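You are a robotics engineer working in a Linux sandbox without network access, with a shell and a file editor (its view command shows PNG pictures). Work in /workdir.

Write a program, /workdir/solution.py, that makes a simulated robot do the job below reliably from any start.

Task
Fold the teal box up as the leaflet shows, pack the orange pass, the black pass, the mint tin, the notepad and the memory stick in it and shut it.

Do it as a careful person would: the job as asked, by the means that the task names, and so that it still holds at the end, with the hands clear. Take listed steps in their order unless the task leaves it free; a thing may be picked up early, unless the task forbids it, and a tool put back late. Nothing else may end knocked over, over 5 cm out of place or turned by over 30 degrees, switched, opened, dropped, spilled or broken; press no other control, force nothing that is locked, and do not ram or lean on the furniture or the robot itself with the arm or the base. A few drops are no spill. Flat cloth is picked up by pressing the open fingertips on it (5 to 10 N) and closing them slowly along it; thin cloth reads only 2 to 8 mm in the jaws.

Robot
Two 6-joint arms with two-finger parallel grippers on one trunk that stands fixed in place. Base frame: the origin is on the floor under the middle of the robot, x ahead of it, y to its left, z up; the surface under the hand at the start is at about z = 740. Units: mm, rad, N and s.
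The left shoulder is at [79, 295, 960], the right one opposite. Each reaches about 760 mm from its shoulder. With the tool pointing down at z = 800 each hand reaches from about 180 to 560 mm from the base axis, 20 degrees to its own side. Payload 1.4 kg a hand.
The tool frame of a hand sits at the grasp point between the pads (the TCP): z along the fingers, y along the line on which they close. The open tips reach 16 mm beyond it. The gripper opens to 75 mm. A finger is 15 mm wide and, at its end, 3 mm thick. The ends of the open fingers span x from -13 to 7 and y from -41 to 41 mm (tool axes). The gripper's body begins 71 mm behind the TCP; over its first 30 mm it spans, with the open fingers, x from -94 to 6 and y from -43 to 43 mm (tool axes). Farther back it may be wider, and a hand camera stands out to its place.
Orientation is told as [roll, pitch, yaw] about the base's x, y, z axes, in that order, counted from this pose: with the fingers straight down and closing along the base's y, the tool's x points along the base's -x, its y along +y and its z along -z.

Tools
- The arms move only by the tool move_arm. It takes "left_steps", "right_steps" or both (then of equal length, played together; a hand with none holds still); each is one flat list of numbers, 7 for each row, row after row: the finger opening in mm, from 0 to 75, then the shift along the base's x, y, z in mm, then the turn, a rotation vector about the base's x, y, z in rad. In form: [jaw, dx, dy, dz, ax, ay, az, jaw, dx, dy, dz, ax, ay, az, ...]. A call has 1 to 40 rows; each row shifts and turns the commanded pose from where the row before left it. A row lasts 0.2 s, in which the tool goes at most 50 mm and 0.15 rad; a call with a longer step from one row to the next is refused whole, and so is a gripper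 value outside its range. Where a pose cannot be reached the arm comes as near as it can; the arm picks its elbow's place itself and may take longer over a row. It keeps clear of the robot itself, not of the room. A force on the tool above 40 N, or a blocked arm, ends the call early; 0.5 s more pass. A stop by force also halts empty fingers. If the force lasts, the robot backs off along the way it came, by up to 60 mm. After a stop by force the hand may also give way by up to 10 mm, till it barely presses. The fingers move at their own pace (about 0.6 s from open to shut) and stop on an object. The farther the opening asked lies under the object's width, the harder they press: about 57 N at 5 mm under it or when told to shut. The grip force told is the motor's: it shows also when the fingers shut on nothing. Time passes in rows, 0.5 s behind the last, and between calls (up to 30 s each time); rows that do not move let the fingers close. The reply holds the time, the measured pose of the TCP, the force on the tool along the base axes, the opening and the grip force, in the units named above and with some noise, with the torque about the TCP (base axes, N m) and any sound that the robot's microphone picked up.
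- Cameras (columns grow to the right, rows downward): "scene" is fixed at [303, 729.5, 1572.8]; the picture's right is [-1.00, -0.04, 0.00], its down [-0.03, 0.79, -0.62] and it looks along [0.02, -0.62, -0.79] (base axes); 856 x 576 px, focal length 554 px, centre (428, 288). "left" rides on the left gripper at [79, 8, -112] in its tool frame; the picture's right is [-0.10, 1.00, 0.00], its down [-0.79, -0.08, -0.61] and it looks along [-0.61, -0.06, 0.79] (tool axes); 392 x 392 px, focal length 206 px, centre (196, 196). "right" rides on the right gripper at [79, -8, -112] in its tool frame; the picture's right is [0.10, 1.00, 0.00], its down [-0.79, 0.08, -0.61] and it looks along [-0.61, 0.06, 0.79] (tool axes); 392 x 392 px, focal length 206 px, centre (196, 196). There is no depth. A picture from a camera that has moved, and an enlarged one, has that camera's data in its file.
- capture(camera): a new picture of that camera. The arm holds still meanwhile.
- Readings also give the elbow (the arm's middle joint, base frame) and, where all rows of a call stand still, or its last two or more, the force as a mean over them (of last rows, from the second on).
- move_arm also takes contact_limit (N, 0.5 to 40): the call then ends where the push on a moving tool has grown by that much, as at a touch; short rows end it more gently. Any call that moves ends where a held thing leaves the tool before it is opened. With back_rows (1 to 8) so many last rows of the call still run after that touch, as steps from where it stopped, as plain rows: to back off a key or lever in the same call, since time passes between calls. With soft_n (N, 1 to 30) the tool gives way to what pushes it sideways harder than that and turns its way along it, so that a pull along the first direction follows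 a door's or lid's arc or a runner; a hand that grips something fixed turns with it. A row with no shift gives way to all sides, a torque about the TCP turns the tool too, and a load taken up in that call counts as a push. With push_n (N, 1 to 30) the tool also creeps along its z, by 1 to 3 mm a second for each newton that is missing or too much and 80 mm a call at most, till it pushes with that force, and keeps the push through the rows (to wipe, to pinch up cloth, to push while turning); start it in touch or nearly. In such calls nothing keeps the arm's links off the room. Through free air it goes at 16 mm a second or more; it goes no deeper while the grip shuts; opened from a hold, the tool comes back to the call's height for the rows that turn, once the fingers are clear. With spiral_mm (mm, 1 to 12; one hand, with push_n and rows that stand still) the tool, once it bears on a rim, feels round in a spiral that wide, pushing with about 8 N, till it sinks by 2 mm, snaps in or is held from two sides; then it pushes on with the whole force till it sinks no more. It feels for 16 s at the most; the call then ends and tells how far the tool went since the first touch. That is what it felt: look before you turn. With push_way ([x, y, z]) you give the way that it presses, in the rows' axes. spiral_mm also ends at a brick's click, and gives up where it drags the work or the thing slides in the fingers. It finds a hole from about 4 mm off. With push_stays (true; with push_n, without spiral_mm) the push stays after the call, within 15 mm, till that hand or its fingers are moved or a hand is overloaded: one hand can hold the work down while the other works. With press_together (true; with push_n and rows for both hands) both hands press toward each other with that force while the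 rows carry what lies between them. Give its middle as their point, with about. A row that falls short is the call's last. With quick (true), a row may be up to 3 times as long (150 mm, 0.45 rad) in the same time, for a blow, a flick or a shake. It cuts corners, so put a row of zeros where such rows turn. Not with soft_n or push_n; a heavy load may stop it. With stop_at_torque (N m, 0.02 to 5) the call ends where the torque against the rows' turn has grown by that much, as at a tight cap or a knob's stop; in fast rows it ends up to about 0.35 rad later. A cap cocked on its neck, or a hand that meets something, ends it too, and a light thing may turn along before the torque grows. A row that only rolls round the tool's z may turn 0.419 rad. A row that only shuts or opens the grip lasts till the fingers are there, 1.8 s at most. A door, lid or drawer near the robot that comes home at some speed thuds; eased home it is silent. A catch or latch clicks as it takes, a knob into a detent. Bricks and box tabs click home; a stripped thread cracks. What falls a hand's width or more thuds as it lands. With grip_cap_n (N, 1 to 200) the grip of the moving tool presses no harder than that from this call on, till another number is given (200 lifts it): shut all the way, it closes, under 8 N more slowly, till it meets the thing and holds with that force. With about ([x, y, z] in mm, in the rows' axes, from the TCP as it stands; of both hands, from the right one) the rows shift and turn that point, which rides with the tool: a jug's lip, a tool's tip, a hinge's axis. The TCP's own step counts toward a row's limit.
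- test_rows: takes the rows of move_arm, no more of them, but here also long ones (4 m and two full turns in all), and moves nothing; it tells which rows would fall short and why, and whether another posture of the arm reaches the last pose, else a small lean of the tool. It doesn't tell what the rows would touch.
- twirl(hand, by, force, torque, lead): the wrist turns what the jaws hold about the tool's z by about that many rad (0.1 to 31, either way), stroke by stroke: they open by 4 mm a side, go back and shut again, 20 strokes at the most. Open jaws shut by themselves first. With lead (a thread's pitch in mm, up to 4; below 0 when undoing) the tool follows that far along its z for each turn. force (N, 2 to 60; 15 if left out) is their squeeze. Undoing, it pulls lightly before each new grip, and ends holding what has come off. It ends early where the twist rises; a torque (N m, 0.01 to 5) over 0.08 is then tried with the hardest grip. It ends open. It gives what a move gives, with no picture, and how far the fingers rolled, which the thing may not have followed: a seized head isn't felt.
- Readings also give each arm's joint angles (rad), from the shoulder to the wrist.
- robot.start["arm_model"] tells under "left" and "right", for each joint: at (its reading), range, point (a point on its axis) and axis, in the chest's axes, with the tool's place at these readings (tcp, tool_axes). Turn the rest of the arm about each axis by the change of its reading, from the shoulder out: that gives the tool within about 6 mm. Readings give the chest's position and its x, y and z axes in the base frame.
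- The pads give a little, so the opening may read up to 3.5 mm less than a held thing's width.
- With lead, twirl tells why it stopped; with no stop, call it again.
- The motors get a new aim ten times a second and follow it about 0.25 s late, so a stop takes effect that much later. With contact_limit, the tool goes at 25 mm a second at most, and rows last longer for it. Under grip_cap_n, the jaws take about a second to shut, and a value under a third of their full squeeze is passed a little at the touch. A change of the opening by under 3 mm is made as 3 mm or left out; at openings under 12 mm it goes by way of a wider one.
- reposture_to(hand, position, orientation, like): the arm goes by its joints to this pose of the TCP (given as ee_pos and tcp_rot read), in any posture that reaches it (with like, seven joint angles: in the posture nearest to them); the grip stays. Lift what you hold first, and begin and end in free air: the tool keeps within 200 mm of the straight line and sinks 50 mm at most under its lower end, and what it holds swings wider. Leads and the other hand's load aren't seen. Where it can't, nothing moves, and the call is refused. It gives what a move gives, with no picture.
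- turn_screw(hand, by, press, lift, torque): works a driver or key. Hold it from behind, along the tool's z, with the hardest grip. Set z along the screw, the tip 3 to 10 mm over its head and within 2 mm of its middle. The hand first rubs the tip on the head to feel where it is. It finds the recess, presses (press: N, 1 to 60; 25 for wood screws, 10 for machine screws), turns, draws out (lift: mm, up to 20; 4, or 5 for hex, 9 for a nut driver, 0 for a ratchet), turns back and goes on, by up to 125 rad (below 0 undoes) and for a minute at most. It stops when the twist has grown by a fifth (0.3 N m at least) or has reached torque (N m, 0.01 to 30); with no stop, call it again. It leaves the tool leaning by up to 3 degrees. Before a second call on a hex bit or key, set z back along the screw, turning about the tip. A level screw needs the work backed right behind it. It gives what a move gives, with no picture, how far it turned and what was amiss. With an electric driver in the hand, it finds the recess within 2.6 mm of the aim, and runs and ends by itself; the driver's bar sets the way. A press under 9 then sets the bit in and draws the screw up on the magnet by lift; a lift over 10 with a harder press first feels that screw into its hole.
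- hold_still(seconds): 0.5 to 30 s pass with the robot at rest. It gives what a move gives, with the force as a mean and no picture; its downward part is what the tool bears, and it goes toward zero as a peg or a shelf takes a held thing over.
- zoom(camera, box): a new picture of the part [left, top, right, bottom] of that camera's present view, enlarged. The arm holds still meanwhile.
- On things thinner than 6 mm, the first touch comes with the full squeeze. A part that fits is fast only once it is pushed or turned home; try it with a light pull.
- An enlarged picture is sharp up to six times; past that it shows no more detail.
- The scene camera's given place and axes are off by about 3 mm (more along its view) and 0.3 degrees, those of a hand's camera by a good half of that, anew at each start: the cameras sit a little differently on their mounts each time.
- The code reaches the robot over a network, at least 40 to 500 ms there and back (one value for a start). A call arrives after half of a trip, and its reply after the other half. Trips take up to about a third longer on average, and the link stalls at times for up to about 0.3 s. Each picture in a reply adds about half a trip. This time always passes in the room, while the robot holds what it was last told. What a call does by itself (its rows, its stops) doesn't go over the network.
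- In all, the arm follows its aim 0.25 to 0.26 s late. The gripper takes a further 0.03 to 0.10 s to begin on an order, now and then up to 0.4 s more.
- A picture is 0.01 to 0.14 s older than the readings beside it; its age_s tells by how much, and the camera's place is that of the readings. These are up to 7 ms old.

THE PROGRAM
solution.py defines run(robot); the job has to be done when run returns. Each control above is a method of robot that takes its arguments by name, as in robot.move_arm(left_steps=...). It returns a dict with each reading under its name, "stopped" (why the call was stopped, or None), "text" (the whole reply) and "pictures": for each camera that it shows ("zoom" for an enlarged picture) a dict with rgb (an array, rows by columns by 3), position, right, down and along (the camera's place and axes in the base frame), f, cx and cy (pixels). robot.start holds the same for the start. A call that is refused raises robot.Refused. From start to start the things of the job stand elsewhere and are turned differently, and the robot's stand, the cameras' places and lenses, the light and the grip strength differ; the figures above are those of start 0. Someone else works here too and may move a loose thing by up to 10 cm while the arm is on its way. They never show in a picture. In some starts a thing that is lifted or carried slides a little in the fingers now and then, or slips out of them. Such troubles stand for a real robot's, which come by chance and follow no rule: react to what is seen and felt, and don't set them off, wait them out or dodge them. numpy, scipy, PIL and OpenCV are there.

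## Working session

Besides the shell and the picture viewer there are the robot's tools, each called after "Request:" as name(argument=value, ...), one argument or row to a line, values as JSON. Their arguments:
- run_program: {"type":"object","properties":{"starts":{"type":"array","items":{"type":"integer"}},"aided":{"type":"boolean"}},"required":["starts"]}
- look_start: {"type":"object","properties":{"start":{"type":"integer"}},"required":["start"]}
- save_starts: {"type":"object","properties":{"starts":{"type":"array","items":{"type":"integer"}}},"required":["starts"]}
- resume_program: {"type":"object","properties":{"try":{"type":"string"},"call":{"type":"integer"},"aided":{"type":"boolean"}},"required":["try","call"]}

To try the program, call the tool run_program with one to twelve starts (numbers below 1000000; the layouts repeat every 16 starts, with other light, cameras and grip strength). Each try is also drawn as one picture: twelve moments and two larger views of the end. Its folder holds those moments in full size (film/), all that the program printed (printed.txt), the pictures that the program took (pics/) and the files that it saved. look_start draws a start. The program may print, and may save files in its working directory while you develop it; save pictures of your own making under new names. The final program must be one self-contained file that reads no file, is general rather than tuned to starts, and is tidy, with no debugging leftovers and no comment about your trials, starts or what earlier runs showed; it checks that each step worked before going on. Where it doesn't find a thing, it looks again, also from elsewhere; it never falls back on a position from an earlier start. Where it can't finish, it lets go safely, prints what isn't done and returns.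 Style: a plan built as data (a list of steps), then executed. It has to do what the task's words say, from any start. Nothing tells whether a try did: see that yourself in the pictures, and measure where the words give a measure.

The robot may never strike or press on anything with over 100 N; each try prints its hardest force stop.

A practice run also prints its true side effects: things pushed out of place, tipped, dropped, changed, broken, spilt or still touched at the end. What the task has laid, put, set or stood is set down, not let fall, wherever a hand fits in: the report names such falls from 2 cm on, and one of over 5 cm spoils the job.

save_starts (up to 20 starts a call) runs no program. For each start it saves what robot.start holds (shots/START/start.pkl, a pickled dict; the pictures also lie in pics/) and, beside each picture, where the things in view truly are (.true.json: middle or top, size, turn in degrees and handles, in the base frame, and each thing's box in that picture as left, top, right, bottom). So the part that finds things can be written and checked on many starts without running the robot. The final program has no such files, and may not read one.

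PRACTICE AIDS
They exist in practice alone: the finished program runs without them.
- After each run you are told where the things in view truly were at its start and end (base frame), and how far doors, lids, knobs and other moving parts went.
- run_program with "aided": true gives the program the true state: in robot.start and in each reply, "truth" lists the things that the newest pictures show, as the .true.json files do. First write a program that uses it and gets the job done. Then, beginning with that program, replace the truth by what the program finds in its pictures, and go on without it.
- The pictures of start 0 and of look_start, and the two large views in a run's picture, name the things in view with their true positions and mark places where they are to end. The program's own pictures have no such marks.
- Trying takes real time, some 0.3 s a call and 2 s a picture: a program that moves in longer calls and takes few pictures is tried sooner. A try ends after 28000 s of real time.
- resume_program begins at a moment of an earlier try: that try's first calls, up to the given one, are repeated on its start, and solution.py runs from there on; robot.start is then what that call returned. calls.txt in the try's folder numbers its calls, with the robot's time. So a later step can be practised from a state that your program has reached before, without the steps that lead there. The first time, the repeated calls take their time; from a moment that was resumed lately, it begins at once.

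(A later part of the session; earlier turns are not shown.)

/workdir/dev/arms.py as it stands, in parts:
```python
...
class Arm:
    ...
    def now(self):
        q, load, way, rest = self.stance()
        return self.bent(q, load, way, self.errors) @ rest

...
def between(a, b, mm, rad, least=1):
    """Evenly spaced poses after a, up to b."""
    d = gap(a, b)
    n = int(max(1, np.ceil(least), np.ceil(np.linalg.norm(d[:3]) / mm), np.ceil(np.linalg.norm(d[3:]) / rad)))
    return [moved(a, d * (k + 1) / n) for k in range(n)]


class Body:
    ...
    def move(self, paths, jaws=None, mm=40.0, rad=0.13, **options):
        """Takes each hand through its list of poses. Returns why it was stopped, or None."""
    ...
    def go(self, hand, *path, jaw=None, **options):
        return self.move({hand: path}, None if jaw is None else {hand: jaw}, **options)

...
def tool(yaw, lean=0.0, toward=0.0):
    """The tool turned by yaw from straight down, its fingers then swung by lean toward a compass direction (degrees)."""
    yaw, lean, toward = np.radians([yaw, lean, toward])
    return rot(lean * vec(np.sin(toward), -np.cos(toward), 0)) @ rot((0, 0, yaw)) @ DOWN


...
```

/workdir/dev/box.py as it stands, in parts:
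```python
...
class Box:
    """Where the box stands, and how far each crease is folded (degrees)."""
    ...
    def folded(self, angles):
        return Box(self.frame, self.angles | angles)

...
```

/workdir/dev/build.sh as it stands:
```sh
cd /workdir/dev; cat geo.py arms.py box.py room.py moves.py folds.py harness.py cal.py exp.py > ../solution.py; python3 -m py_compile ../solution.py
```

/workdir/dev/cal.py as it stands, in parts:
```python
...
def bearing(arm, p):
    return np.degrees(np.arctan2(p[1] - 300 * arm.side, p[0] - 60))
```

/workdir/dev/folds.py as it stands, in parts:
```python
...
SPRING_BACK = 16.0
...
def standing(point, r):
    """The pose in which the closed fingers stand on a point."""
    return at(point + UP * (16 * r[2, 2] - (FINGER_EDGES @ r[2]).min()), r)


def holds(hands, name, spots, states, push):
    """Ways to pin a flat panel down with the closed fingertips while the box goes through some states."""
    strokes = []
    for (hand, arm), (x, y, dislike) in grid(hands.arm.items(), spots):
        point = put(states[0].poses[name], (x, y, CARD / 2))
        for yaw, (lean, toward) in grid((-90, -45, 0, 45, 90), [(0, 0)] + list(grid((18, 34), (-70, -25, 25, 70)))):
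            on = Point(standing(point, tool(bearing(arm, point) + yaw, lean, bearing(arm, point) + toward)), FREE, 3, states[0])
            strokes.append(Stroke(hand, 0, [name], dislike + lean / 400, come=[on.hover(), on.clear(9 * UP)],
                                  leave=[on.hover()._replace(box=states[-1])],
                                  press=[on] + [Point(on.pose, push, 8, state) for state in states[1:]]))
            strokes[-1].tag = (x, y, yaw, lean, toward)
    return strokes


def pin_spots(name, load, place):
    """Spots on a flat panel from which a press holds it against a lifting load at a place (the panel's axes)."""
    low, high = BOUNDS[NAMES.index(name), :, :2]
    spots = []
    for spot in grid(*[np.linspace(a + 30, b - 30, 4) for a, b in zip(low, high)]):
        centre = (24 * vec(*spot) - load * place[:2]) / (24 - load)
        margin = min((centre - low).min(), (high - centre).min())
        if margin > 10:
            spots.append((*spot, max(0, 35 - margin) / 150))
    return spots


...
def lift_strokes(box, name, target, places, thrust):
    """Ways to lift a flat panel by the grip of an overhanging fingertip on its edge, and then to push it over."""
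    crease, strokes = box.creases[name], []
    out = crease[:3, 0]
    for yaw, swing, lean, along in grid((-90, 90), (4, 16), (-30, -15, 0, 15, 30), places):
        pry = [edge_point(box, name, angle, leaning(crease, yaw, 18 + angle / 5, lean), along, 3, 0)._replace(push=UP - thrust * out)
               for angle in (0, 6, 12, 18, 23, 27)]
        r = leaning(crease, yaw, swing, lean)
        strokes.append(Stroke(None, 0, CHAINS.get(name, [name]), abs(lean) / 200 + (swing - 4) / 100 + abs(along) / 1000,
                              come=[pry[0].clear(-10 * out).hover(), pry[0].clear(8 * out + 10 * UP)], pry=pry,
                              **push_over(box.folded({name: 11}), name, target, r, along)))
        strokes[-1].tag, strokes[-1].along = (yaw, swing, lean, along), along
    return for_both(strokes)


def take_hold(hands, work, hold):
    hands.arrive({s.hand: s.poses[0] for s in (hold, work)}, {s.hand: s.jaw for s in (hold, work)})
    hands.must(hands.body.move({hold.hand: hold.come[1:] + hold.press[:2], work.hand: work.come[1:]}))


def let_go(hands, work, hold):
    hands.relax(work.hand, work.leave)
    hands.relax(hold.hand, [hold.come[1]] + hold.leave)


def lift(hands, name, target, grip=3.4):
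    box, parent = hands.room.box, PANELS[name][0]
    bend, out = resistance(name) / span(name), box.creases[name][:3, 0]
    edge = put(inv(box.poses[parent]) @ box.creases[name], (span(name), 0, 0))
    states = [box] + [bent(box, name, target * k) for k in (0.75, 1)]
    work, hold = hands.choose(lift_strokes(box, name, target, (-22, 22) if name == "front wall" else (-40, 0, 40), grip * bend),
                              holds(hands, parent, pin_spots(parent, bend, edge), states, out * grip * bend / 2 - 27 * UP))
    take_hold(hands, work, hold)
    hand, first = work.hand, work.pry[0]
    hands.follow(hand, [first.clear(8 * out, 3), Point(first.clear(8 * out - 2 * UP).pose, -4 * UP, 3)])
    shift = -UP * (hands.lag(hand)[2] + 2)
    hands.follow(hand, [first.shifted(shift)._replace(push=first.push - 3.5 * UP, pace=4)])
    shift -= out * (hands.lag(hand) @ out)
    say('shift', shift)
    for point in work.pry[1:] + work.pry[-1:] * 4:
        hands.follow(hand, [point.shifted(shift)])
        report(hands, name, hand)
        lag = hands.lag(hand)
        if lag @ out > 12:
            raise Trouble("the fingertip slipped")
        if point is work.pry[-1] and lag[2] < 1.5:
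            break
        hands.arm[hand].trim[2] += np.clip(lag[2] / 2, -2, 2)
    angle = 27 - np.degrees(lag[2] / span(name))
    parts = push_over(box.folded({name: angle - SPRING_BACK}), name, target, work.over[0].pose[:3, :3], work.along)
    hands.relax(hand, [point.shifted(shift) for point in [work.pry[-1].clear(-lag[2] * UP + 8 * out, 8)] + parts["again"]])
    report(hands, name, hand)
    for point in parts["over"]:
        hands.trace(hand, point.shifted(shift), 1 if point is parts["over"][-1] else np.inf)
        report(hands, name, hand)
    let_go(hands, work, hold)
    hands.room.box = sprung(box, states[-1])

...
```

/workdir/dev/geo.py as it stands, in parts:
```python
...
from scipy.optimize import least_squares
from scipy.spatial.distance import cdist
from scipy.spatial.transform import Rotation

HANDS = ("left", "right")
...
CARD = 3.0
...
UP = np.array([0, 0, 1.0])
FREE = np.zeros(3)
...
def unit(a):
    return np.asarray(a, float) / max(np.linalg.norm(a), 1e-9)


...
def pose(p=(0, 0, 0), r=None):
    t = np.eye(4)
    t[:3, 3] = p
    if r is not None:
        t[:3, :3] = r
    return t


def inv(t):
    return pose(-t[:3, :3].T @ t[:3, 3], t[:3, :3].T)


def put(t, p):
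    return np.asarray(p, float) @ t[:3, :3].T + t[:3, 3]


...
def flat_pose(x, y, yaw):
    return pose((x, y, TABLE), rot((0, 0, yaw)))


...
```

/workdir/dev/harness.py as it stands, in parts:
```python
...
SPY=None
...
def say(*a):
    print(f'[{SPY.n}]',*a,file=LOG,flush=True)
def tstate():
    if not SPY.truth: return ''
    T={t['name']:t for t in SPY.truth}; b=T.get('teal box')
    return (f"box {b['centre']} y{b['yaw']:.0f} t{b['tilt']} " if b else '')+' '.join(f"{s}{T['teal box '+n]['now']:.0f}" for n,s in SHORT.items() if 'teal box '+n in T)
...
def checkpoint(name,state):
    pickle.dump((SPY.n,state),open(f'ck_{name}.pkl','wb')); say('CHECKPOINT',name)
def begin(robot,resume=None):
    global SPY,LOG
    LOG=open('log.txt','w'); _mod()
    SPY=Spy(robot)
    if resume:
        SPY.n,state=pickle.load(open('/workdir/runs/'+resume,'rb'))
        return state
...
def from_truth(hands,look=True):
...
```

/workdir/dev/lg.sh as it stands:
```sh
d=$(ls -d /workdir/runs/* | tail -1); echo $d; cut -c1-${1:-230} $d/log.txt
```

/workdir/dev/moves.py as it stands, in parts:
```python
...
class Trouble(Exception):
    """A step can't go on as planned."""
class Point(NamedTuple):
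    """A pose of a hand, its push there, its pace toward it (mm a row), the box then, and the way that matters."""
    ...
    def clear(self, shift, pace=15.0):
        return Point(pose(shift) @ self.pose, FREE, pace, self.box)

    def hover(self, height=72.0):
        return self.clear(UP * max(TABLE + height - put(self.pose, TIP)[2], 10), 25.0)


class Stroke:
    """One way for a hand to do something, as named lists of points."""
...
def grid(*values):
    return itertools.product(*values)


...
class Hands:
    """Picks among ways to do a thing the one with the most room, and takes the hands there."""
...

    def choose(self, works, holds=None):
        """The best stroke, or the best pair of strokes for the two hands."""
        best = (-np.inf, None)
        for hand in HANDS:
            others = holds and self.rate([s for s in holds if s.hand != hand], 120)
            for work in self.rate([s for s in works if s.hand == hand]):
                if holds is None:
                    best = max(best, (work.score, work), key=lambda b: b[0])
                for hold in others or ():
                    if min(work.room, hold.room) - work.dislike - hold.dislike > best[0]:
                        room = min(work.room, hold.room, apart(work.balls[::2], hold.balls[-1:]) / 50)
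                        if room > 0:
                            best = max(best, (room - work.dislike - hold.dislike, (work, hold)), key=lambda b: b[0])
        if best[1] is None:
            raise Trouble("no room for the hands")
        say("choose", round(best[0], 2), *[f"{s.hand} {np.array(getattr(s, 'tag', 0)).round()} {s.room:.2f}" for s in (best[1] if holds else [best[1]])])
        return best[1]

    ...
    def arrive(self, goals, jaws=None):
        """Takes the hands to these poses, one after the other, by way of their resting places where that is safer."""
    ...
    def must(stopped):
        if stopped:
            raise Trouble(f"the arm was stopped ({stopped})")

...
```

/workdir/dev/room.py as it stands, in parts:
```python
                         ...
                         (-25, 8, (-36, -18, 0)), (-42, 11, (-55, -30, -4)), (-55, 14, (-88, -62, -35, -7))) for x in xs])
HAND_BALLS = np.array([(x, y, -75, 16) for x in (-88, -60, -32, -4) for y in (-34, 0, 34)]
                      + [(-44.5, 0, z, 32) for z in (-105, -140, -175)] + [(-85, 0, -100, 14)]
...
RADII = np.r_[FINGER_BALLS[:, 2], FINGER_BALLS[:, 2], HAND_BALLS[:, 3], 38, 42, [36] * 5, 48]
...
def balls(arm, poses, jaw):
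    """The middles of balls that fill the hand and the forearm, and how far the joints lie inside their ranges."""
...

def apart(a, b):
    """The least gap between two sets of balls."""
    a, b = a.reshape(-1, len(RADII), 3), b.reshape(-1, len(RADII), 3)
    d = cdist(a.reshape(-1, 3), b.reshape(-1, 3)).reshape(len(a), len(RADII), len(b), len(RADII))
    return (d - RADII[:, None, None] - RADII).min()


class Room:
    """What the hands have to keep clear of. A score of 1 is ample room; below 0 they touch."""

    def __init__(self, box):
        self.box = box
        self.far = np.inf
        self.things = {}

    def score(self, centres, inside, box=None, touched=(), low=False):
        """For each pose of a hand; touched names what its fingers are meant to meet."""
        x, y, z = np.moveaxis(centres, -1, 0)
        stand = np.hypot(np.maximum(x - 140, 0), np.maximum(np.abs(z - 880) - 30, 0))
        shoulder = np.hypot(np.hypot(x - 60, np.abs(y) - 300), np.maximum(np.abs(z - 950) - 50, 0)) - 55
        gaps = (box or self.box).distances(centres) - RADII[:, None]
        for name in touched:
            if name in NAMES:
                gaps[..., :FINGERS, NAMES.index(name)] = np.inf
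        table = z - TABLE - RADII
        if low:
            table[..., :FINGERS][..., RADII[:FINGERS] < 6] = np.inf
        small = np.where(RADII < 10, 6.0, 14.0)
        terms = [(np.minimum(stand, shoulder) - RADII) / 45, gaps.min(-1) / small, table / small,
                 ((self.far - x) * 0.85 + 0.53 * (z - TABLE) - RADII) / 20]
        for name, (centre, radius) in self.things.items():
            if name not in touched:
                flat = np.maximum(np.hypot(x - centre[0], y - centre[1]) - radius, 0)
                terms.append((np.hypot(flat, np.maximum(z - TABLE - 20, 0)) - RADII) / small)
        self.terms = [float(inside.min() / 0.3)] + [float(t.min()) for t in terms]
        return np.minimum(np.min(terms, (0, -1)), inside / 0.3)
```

```bash
cd /workdir/dev
python3 - <<'E'
s=open('folds.py').read()
a=s.index('def holds('); b=s.index('def pin_spots(')
s=s[:a]+'''def holds(hands, name, spots, states, push, drag=0.0):
    """Ways to press on a flat panel with the closed fingertips while the box goes through some states."""
    strokes = []
    for (hand, arm), (x, y, dislike) in grid(hands.arm.items(), spots):
        places = np.array([put(state.poses[name], (x, y, CARD / 2)) for state in states])
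        ways = [FREE] + [unit(step) for step in np.diff(places, axis=0)]
        for yaw, (lean, toward) in grid((-90, -45, 0, 45, 90), [(0, 0)] + list(grid((18, 34), (-70, -25, 25, 70)))):
            press = [Point(standing(p, tool(bearing(arm, p) + yaw, lean, bearing(arm, p) + toward)), push + drag * way, 8, state, way)
                     for p, way, state in zip(places, ways, states)]
            first, last = press[0], press[-1]
            strokes.append(Stroke(hand, 0, [name], dislike + lean / 400, come=[first.hover(), first.clear(9 * UP), first.clear(FREE, 3)],
                                  press=press, leave=[last.clear(FREE, 8), last.clear(9 * UP), last.hover()]))
            strokes[-1].tag = (x, y, yaw, lean, toward)
    return strokes


'''+s[b:]
s=s.replace("for angle in (0, 6, 12, 18, 23, 27)]","for angle in (0, 5, 10, 15, 20, 24, 28)]").replace("18 + angle / 5","2 + min(angle, 24)").replace("angle = 27 -","angle = 28 -")
s=s.replace("grid((-90, 90), (4, 16), (-30, -15, 0, 15, 30), places)","grid((-90, 90), (4, 16), (-12, 0, 12), places)").replace("abs(lean) / 200 + (swing","abs(lean) / 30 + (swing")
s=s.replace("grip=3.4","grip=4.0").replace("first.push - 3.5 * UP","first.push - 5 * UP").replace("box.folded({name: 11})","box.folded({name: 9})").replace("angle - SPRING_BACK}), name, target, work","angle - 19}), name, target, work")
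s=s.replace("hold.come[1:] + hold.press[:2]","hold.come[1:] + hold.press[:1]").replace("[hold.come[1]] + hold.leave","hold.leave")
s=s.replace("out * grip * bend / 2 - 27 * UP","out * grip * bend / 3 - 28 * UP")
s+='''

def slide(hands, frame):
    """Slides the box to another place with one hand pressed on its floor and the other on its lid."""
    box = hands.room.box
    middle = pose((0, 110, 0))
    states = [box] + [Box(step @ inv(middle), box.angles) for step in between(box.frame @ middle, frame @ middle, 40, 0.2, 2)]
    pair = hands.choose(holds(hands, "floor", list(grid((-30, 30), (-40, 20), [0])), states, -8 * UP, 4),
                        holds(hands, "lid", list(grid((60, 120), (-30, 30), [0])), states, -8 * UP, 4), together=True)
    hands.arrive({s.hand: s.poses[0] for s in pair}, dict.fromkeys(HANDS, 0))
    hands.must(hands.body.move({s.hand: s.come[1:] + s.press[:1] for s in pair}))
    for k in range(1, len(states)):
        hands.must(hands.body.move({s.hand: [s.press[k]] for s in pair}))
        say('slide', *[hands.lag(s.hand) for s in pair], *[hands.arm[s.hand].force for s in pair], tstate()[:36])
    for _ in range(4):
        lags = {s.hand: hands.lag(s.hand) * (1, 1, 0) for s in pair}
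        if max(map(np.linalg.norm, lags.values())) < 3:
            break
        for hand, lag in lags.items():
            hands.arm[hand].trim[:3] += 0.7 * np.clip(lag, -8, 8)
        hands.must(hands.body.move({s.hand: s.press[-1:] for s in pair}))
        say('slide', *[hands.lag(s.hand) for s in pair], tstate()[:36])
    for arm in hands.arm.values():
        arm.trim = np.zeros(6)
    hands.must(hands.body.move({s.hand: s.leave for s in pair}))
    hands.room.box = states[-1]
'''
open('folds.py','w').write(s)
s=open('moves.py').read()
s=s.replace("def choose(self, works, holds=None):","def choose(self, works, holds=None, together=False):")
s=s.replace("apart(work.balls[::2], hold.balls[-1:]) / 50)","apart(work.balls, hold.balls if together else hold.balls[3]) / 40)")
open('moves.py','w').write(s)
s=open('room.py').read()
a=s.index('def apart('); b=s.index('class Room:')
s=s[:a]+'''def apart(a, b):
    """The least gap between two hands' balls, over all their poses."""
    square = (a ** 2).sum(-1)[..., None] + (b ** 2).sum(-1)[..., None, :] - 2 * a @ np.swapaxes(b, -1, -2)
    return (np.sqrt(np.maximum(square, 0)) - RADII[:, None] - RADII).min()


'''+s[b:]
s=s.replace("[(x, y, -75, 16) for x in (-88, -60, -32, -4) for y in (-34, 0, 34)]","[(x, y, -74, 17) for x in (-81, -43, -5) for y in (-52, -18, 18, 52)]")
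s=s.replace("stand = np.hypot(np.maximum(x - 140, 0), np.maximum(np.abs(z - 880) - 30, 0))","stand = np.hypot(np.maximum(x - 140, 0), np.maximum(z - 880, 0)) - 18")
s=s.replace("terms = [(np.minimum(stand, shoulder) - RADII) / 45,","terms = [(stand - RADII) / 25, (shoulder - RADII) / 45,")
open('room.py','w').write(s)
s=open('geo.py').read().replace("from scipy.spatial.distance import cdist\n","")
open('geo.py','w').write(s)
E
cat > exp.py <<'E'

def attempt(hands,f,*a):
    for k in range(3):
        try:
            f(hands,*a); break
        except Trouble as e:
            say('TROUBLE',e)
            for h,arm in hands.arm.items():
                arm.trim[:]=0; hands.body.go(h,Point(arm.now()).hover(90))
            from_truth(hands)
    else: raise Trouble('gave up')
    from_truth(hands); checkpoint(f'{SPY.n}',(hands,SPY.scene))

def main(robot):
    body,frame,v=begin(robot,'007_start0/ck_cal.pkl'); SPY.scene=v; body.robot=SPY
    hands=Hands(body,Room(Box(frame))); hands.room.far=595
    from_truth(hands)
    attempt(hands,lift,'right side',110)
    attempt(hands,slide,flat_pose(420,-100,np.radians(-3)))
    attempt(hands,lift,'left side',110)
    for name in ('left front ear','right front ear','left back ear','right back ear'):
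        attempt(hands,sweep,name,108)
E
sh build.sh
```

```text
(no output)
```

Request:
resume_program(
  try="runs/007_start0",
  call=40,
  aided=true,
)

```text
start 0: the program ran to its end; ended at 170 s after 69 calls; force stops 0; side effects: none; picture: runs/027_start0/film.png
truly, at the start (base frame, mm): teal box middle [365.0, -128.0, 741.0], turned -2.0 degrees; orange pass middle [271.0, -389.0, 748.0], turned -129.0 degrees; teal box inside top [365.0, -126.0, 743.0], turned -2.0 degrees; black pass middle [449.0, -418.0, 748.0], turned 164.0 degrees; mint tin middle [298.0, 353.0, 749.0], turned -4.0 degrees; notepad middle [403.0, 476.0, 749.0], turned -64.0 degrees; memory stick middle [384.0, 349.0, 749.0], turned 103.0 degrees; teal box lid flap middle [379.0, 212.0, 741.0], turned to 0.0 degrees (shut 90.0, open 0.0); teal box lid middle [374.0, 104.0, 741.0], turned to 0.0 degrees (shut 90.0, open 0.0); teal box right lid wing middle [497.0, 102.0, 741.0], turned to 0.0 degrees (shut 90.0, open 0.0); teal box left lid wing middle [252.0, 112.0, 741.0], turned to 0.0 degrees (shut 90.0, open 0.0); teal box left side middle [232.0, -122.0, 741.0], turned to 0.0 degrees (shut 90.0, open 0.0); teal box left back ear middle [237.0, -5.0, 741.0], turned to 0.0 degrees (shut 90.0, open 0.0); teal box back wall middle [370.0, -9.0, 741.0], turned to -0.0 degrees (shut 90.0, open 0.0); teal box left front ear middle [227.0, -239.0, 741.0], turned to -0.0 degrees (shut 90.0, open 0.0); teal box right back ear middle [502.0, -16.0, 741.0], turned to 0.0 degrees (shut 90.0, open 0.0)
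truly, at the end (base frame, mm): teal box middle [429.0, -111.0, 742.0], turned -6.0 degrees; orange pass middle [271.0, -389.0, 748.0], turned -129.0 degrees; teal box inside top [429.0, -109.0, 743.0], turned -6.0 degrees; black pass middle [449.0, -418.0, 748.0], turned 164.0 degrees; mint tin middle [298.0, 353.0, 749.0], turned -4.0 degrees; notepad middle [403.0, 476.0, 749.0], turned -64.0 degrees; memory stick middle [384.0, 349.0, 749.0], turned 103.0 degrees; teal box left side middle [297.0, -96.0, 746.0], turned to 9.6 degrees (shut 90.0, open 0.0); teal box left back ear middle [310.0, 21.0, 746.0], turned to 0.0 degrees (shut 90.0, open 0.0); teal box back wall middle [442.0, 6.0, 741.0], turned to -0.0 degrees (shut 90.0, open 0.0); teal box left front ear middle [284.0, -213.0, 746.0], turned to 0.0 degrees (shut 90.0, open 0.0); teal box front wall middle [415.0, -229.0, 742.0], turned to 0.0 degrees (shut 90.0, open 0.0); teal box wall top middle [412.0, -258.0, 742.0], turned to -0.0 degrees (shut 90.0, open 0.0); teal box right side middle [560.0, -126.0, 749.0], turned to 16.0 degrees (shut 90.0, open 0.0); teal box inner wall middle [409.0, -288.0, 742.0], turned to -0.0 degrees (shut 90.0, open 0.0); teal box left lid wing middle [333.0, 136.0, 742.0], turned to 0.0 degrees (shut 90.0, open 0.0)
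truly, parts that move: teal box lid flap turns from 90 (shut) to 0 (open) degrees: 0 at the start, 0 to 0 on the way, 0 at the end; teal box lid turns from 90 (shut) to 0 (open) degrees: 0 at the start, 0 to 0 on the way, 0 at the end; teal box right lid wing turns from 90 (shut) to 0 (open) degrees: 0 at the start, 0 to 0 on the way, 0 at the end; teal box left lid wing turns from 90 (shut) to 0 (open) degrees: 0 at the start, 0 to 0 on the way, 0 at the end; teal box left side turns from 90 (shut) to 0 (open) degrees: 0 at the start, 0 to 25.2 on the way, 9.6 at the end; teal box left back ear turns from 90 (shut) to 0 (open) degrees: 0 at the start, 0 to 0 on the way, 0 at the end; teal box back wall turns from 90 (shut) to 0 (open) degrees: -0 at the start, -0 to -0 on the way, -0 at the end; teal box left front ear turns from 90 (shut) to 0 (open) degrees: -0 at the start, -0 to -0 on the way, 0 at the end
EXC
```

```bash
sh /workdir/dev/lg.sh 160
```

```text
/workdir/runs/027_start0
[41] TRUTH box [365.0, -128.0, 741.0] y-2 t0 Ls0 Lf-0 Rf-0 F-0 T-0 I-0 Lw0 Fl0
[41] choose 0.91 right [-90   4   0 -40] 1.00 left [-26.  21. -90.  18.  25.] 1.00
[41] route 0.22
[46] shift [ 1.9 -0.1  1.6]
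[47] Rs=0.0 tip [165. -38.   1.] lag [-0.7 -1.7  5.2] trim [0. 0. 0.] F [13. -0. -0.]
[48] Rs=7.0 tip [165. -38.   8.] lag [-1.  -1.9  3. ] trim [0. 0. 2.] F [15.  1. -2.]
[49] Rs=12.8 tip [164. -38.  14.] lag [-1.  -1.6  1.9] trim [0. 0. 4.] F [16.  1. -4.]
[50] Rs=19.6 tip [162. -38.  20.] lag [-0.3 -1.8  0.2] trim [0. 0. 4.] F [13.  0. -1.]
[51] Rs=26.2 tip [159. -38.  26.] lag [ 1.1 -1.7 -2.2] trim [0. 0. 5.] F [12.  0. -1.]
[52] Rs=29.7 tip [157. -39.  29.] lag [ 1.3 -1.5 -1.3] trim [0. 0. 3.] F [11.  0. -0.]
[53] Rs=10.2 tip [170. -40.   2.] lag [2.5 0.2 0.8] trim [0. 0. 0.] F [-2. -1.  1.]
[54] Rs=14.4 tip [164. -40.   5.] lag [ 0.2 -0.2  3.3] trim [-1.  0.  2.] F [ 2. -3.  2.]
[55] Rs=29.7 tip [159. -40.  18.] lag [-1.6  0.4  5.1] trim [-3.  0.  6.] F [-0. -1. -0.]
[56] Rs=16.0 tip [129. -42.  38.] lag [17.   0.9 -3.2] trim [ 1. -0.  3.] F [ 7.  2. -1.]
[57] Rs=16.0 tip [112. -40.  41.] lag [21.5 -0.7  1.6] trim [ 6. -0.  1.] F [ 4.  0. -1.]
[58] Rs=16.0 tip [ 95. -42.  37.] lag [21.8  0.9  7.6] trim [11. -0.  1.] F [ 6.  2. -1.]
[59] Rs=16.0 tip [ 88. -43.  34.] lag [18.6  2.  11.1] trim [16. -1.  2.] F [ 4.  0. -0.]
[60] Rs=16.0 tip [ 85. -43.  34.] lag [13.3  2.1  9.8] trim [16. -1.  2.] F [ 6.  1. -1.]
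[63] TRUTH box [365.0, -128.0, 742.0] y-3 t0 Ls0 Rs16 Lf0 Rf0 Lb0 Rb0 F0 T-0 B-0
[63] CHECKPOINT 63
[63] choose 1.0 right [-30 -40 -90   0   0] 1.00 left [ 60 -30 -90   0   0] 1.00
[67] slide [-0.3 -1.3  0.1] [ 0.1 -2.9 -0.8] [-3.7 -3.8  6.7] [-5.9  1.2  6.3] box [392.0, -114.0, 741.0] y-3 t0 Ls
[68] slide [-5.  -3.8 -0.1] [-0.6 -3.2 -0.7] [-4.7 -2.6  4.5] [-8.7  2.1  7.8] box [418.0, -100.0, 742.0] y-3 t0 Ls
[69] slide [-7.  -2.4 -0.1] [-1.  -2.8 -1.1] box [418.0, -100.0, 741.0] y-3 t0 Ls
[70] slide [-7.  -2.2  0. ] [-0.5 -2.4 -1. ] box [418.0, -100.0, 741.0] y-3 t0 Ls
[71] slide [-6.9 -2.3 -0.2] [-0.3 -2.  -0.9] box [418.0, -100.0, 741.0] y-3 t0 Ls
[72] slide [-6.9 -2.1  0.1] [-0.3 -2.1 -0.8] box [418.0, -100.0, 741.0] y-3 t0 Ls
[74] TRUTH box [418.0, -100.0, 742.0] y-3 t0 Ls0 Lf0 Rb0 F0 T0 B-0 Lid0 Rw0 Fl0
[74] CHECKPOINT 74
[74] choose 0.36 left [ 90   4   0 -40] 0.48 right [ 26. -21.   0.  34.  70.] 1.00
[79] shift [ 0.8 -0.   0.6]
[80] Ls=9.2 tip [-161.   41.    8.] lag [-0.8 -1.4 -2.7] trim [0. 0. 0.] F [-17.   9.  -0.]
[81] Ls=11.8 tip [-161.   42.   11.] lag [-0.5 -1.5 -0.8] trim [ 0.  0. -1.] F [-17.   9.  -0.]
[82] Ls=15.3 tip [-160.   42.   15.] lag [-0.7 -1.6  0.2] trim [ 0.  0. -2.] F [-15.   7.  -2.]
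[83] Ls=20.7 tip [-158.   41.   21.] lag [-1.4 -1.3 -1. ] trim [ 0.  0. -2.] F [-6. -4. -2.]
[84] Ls=25.2 tip [-156.   42.   24.] lag [-1.6 -1.4 -0.9] trim [ 0.  0. -2.] F [-10.   2.  -0.]
[85] STOP None ['left  row 1 (row 1: the arm would meet the other arm; short by 3.0 mm and 0.0 rad)']
[85] TROUBLE the arm was stopped (out of reach)
[86] STOP None ['left  row 1 (row 1: the arm would meet the other arm; short by 27.0 mm and 0.017 rad)']
[87] STOP None ['right row 8 (row 8: the arm would meet the other arm; short by 13.0 mm and 0.017 rad)']
[88] TRUTH box [413.0, -103.0, 741.0] y-4 t0 Ls8 Rs16 Lf0 Rf0 Lb0 F0 T0 I0 B-0
[88] choose 0.37 left [ 90   4   0 -40] 0.50 right [ 26. -21.   0.  34.  70.] 1.00
[88] route 0.13
[93] shift [123.5  -8.7  -2.9]
[94] STOP None ['left  row 11 (row 11: the arm would meet the other arm; short by 5.0 mm and 0.0 rad)']
[94] TROUBLE the arm was stopped (out of reach)
[95] STOP None ['left  row 2 (row 2: the arm would meet the other arm; short by 26.0 mm and 0.017 rad)']
[97] TRUTH box [406.0, -106.0, 741.0] y-5 t0 Ls7 Rs16 Lf0 Rf0 Rb0 F0 T0 I0 B0
[97] choose 0.3 left [ 90   4   0 -40] 0.39 right [ 26. -21.   0.  18.  70.] 1.00
[97] route -0.55
[102] shift [ 0.2 -0.  -4.9]
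[103] Ls=19.6 tip [-160.   39.   13.] lag [ -1.8   1.  -11.2] trim [0. 0. 0.] F [-10.  -2.   0.]
[104] Ls=21.6 tip [-160.   39.   15.] lag [ -1.6   1.2 -10.2] trim [ 0.  0. -2.] F [-12.   5.   0.]
[105] Ls=23.2 tip [-159.   39.   17.] lag [-1.2  1.3 -7.3] trim [ 0.  0. -4.] F [-11.   5.   1.]
[106] STOP None ['left  row 1 (row 1: the arm would meet the other arm; short by 3.0 mm and 0.087 rad)']
[106] TROUBLE the arm was stopped (out of reach)
[107] STOP None ['left  row 1 (row 1: the arm would meet the other arm; short by 29.0 mm and 0.017 rad)']
[109] TRUTH box [429.0, -111.0, 742.0] y-6 t0 Ls10 Rs16 Lf0 Lb0 F0 T-0 I-0 B-0 Lw0
Traceback (most recent call last):
  File "solution.py", line 1040, in run
    main(robot)
    ~~~~^^^^^^^
  File "solution.py", line 1132, in main
    attempt(hands,lift,'left side',110)
    ~~~~~~~^^^^^^^^^^^^^^^^^^^^^^^^^^^^
  File "solution.py", line 1123, in attempt
    else: raise Trouble('gave up')
          ^^^^^^^^^^^^^^^^^^^^^^^^
solmod.Trouble: gave up
```

```bash
cd /workdir; wc -l dev/*.py
```

```text
  266 dev/arms.py
   62 dev/box.py
   49 dev/cal.py
   14 dev/calls.py
   22 dev/exp.py
  215 dev/folds.py
  196 dev/geo.py
   80 dev/harness.py
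    9 dev/load.py
   16 dev/mot0.py
  160 dev/moves.py
   13 dev/pics.py
   84 dev/room.py
   24 dev/t.py
   29 dev/t2.py
   11 dev/t3.py
   17 dev/tools.py
 1267 total
```

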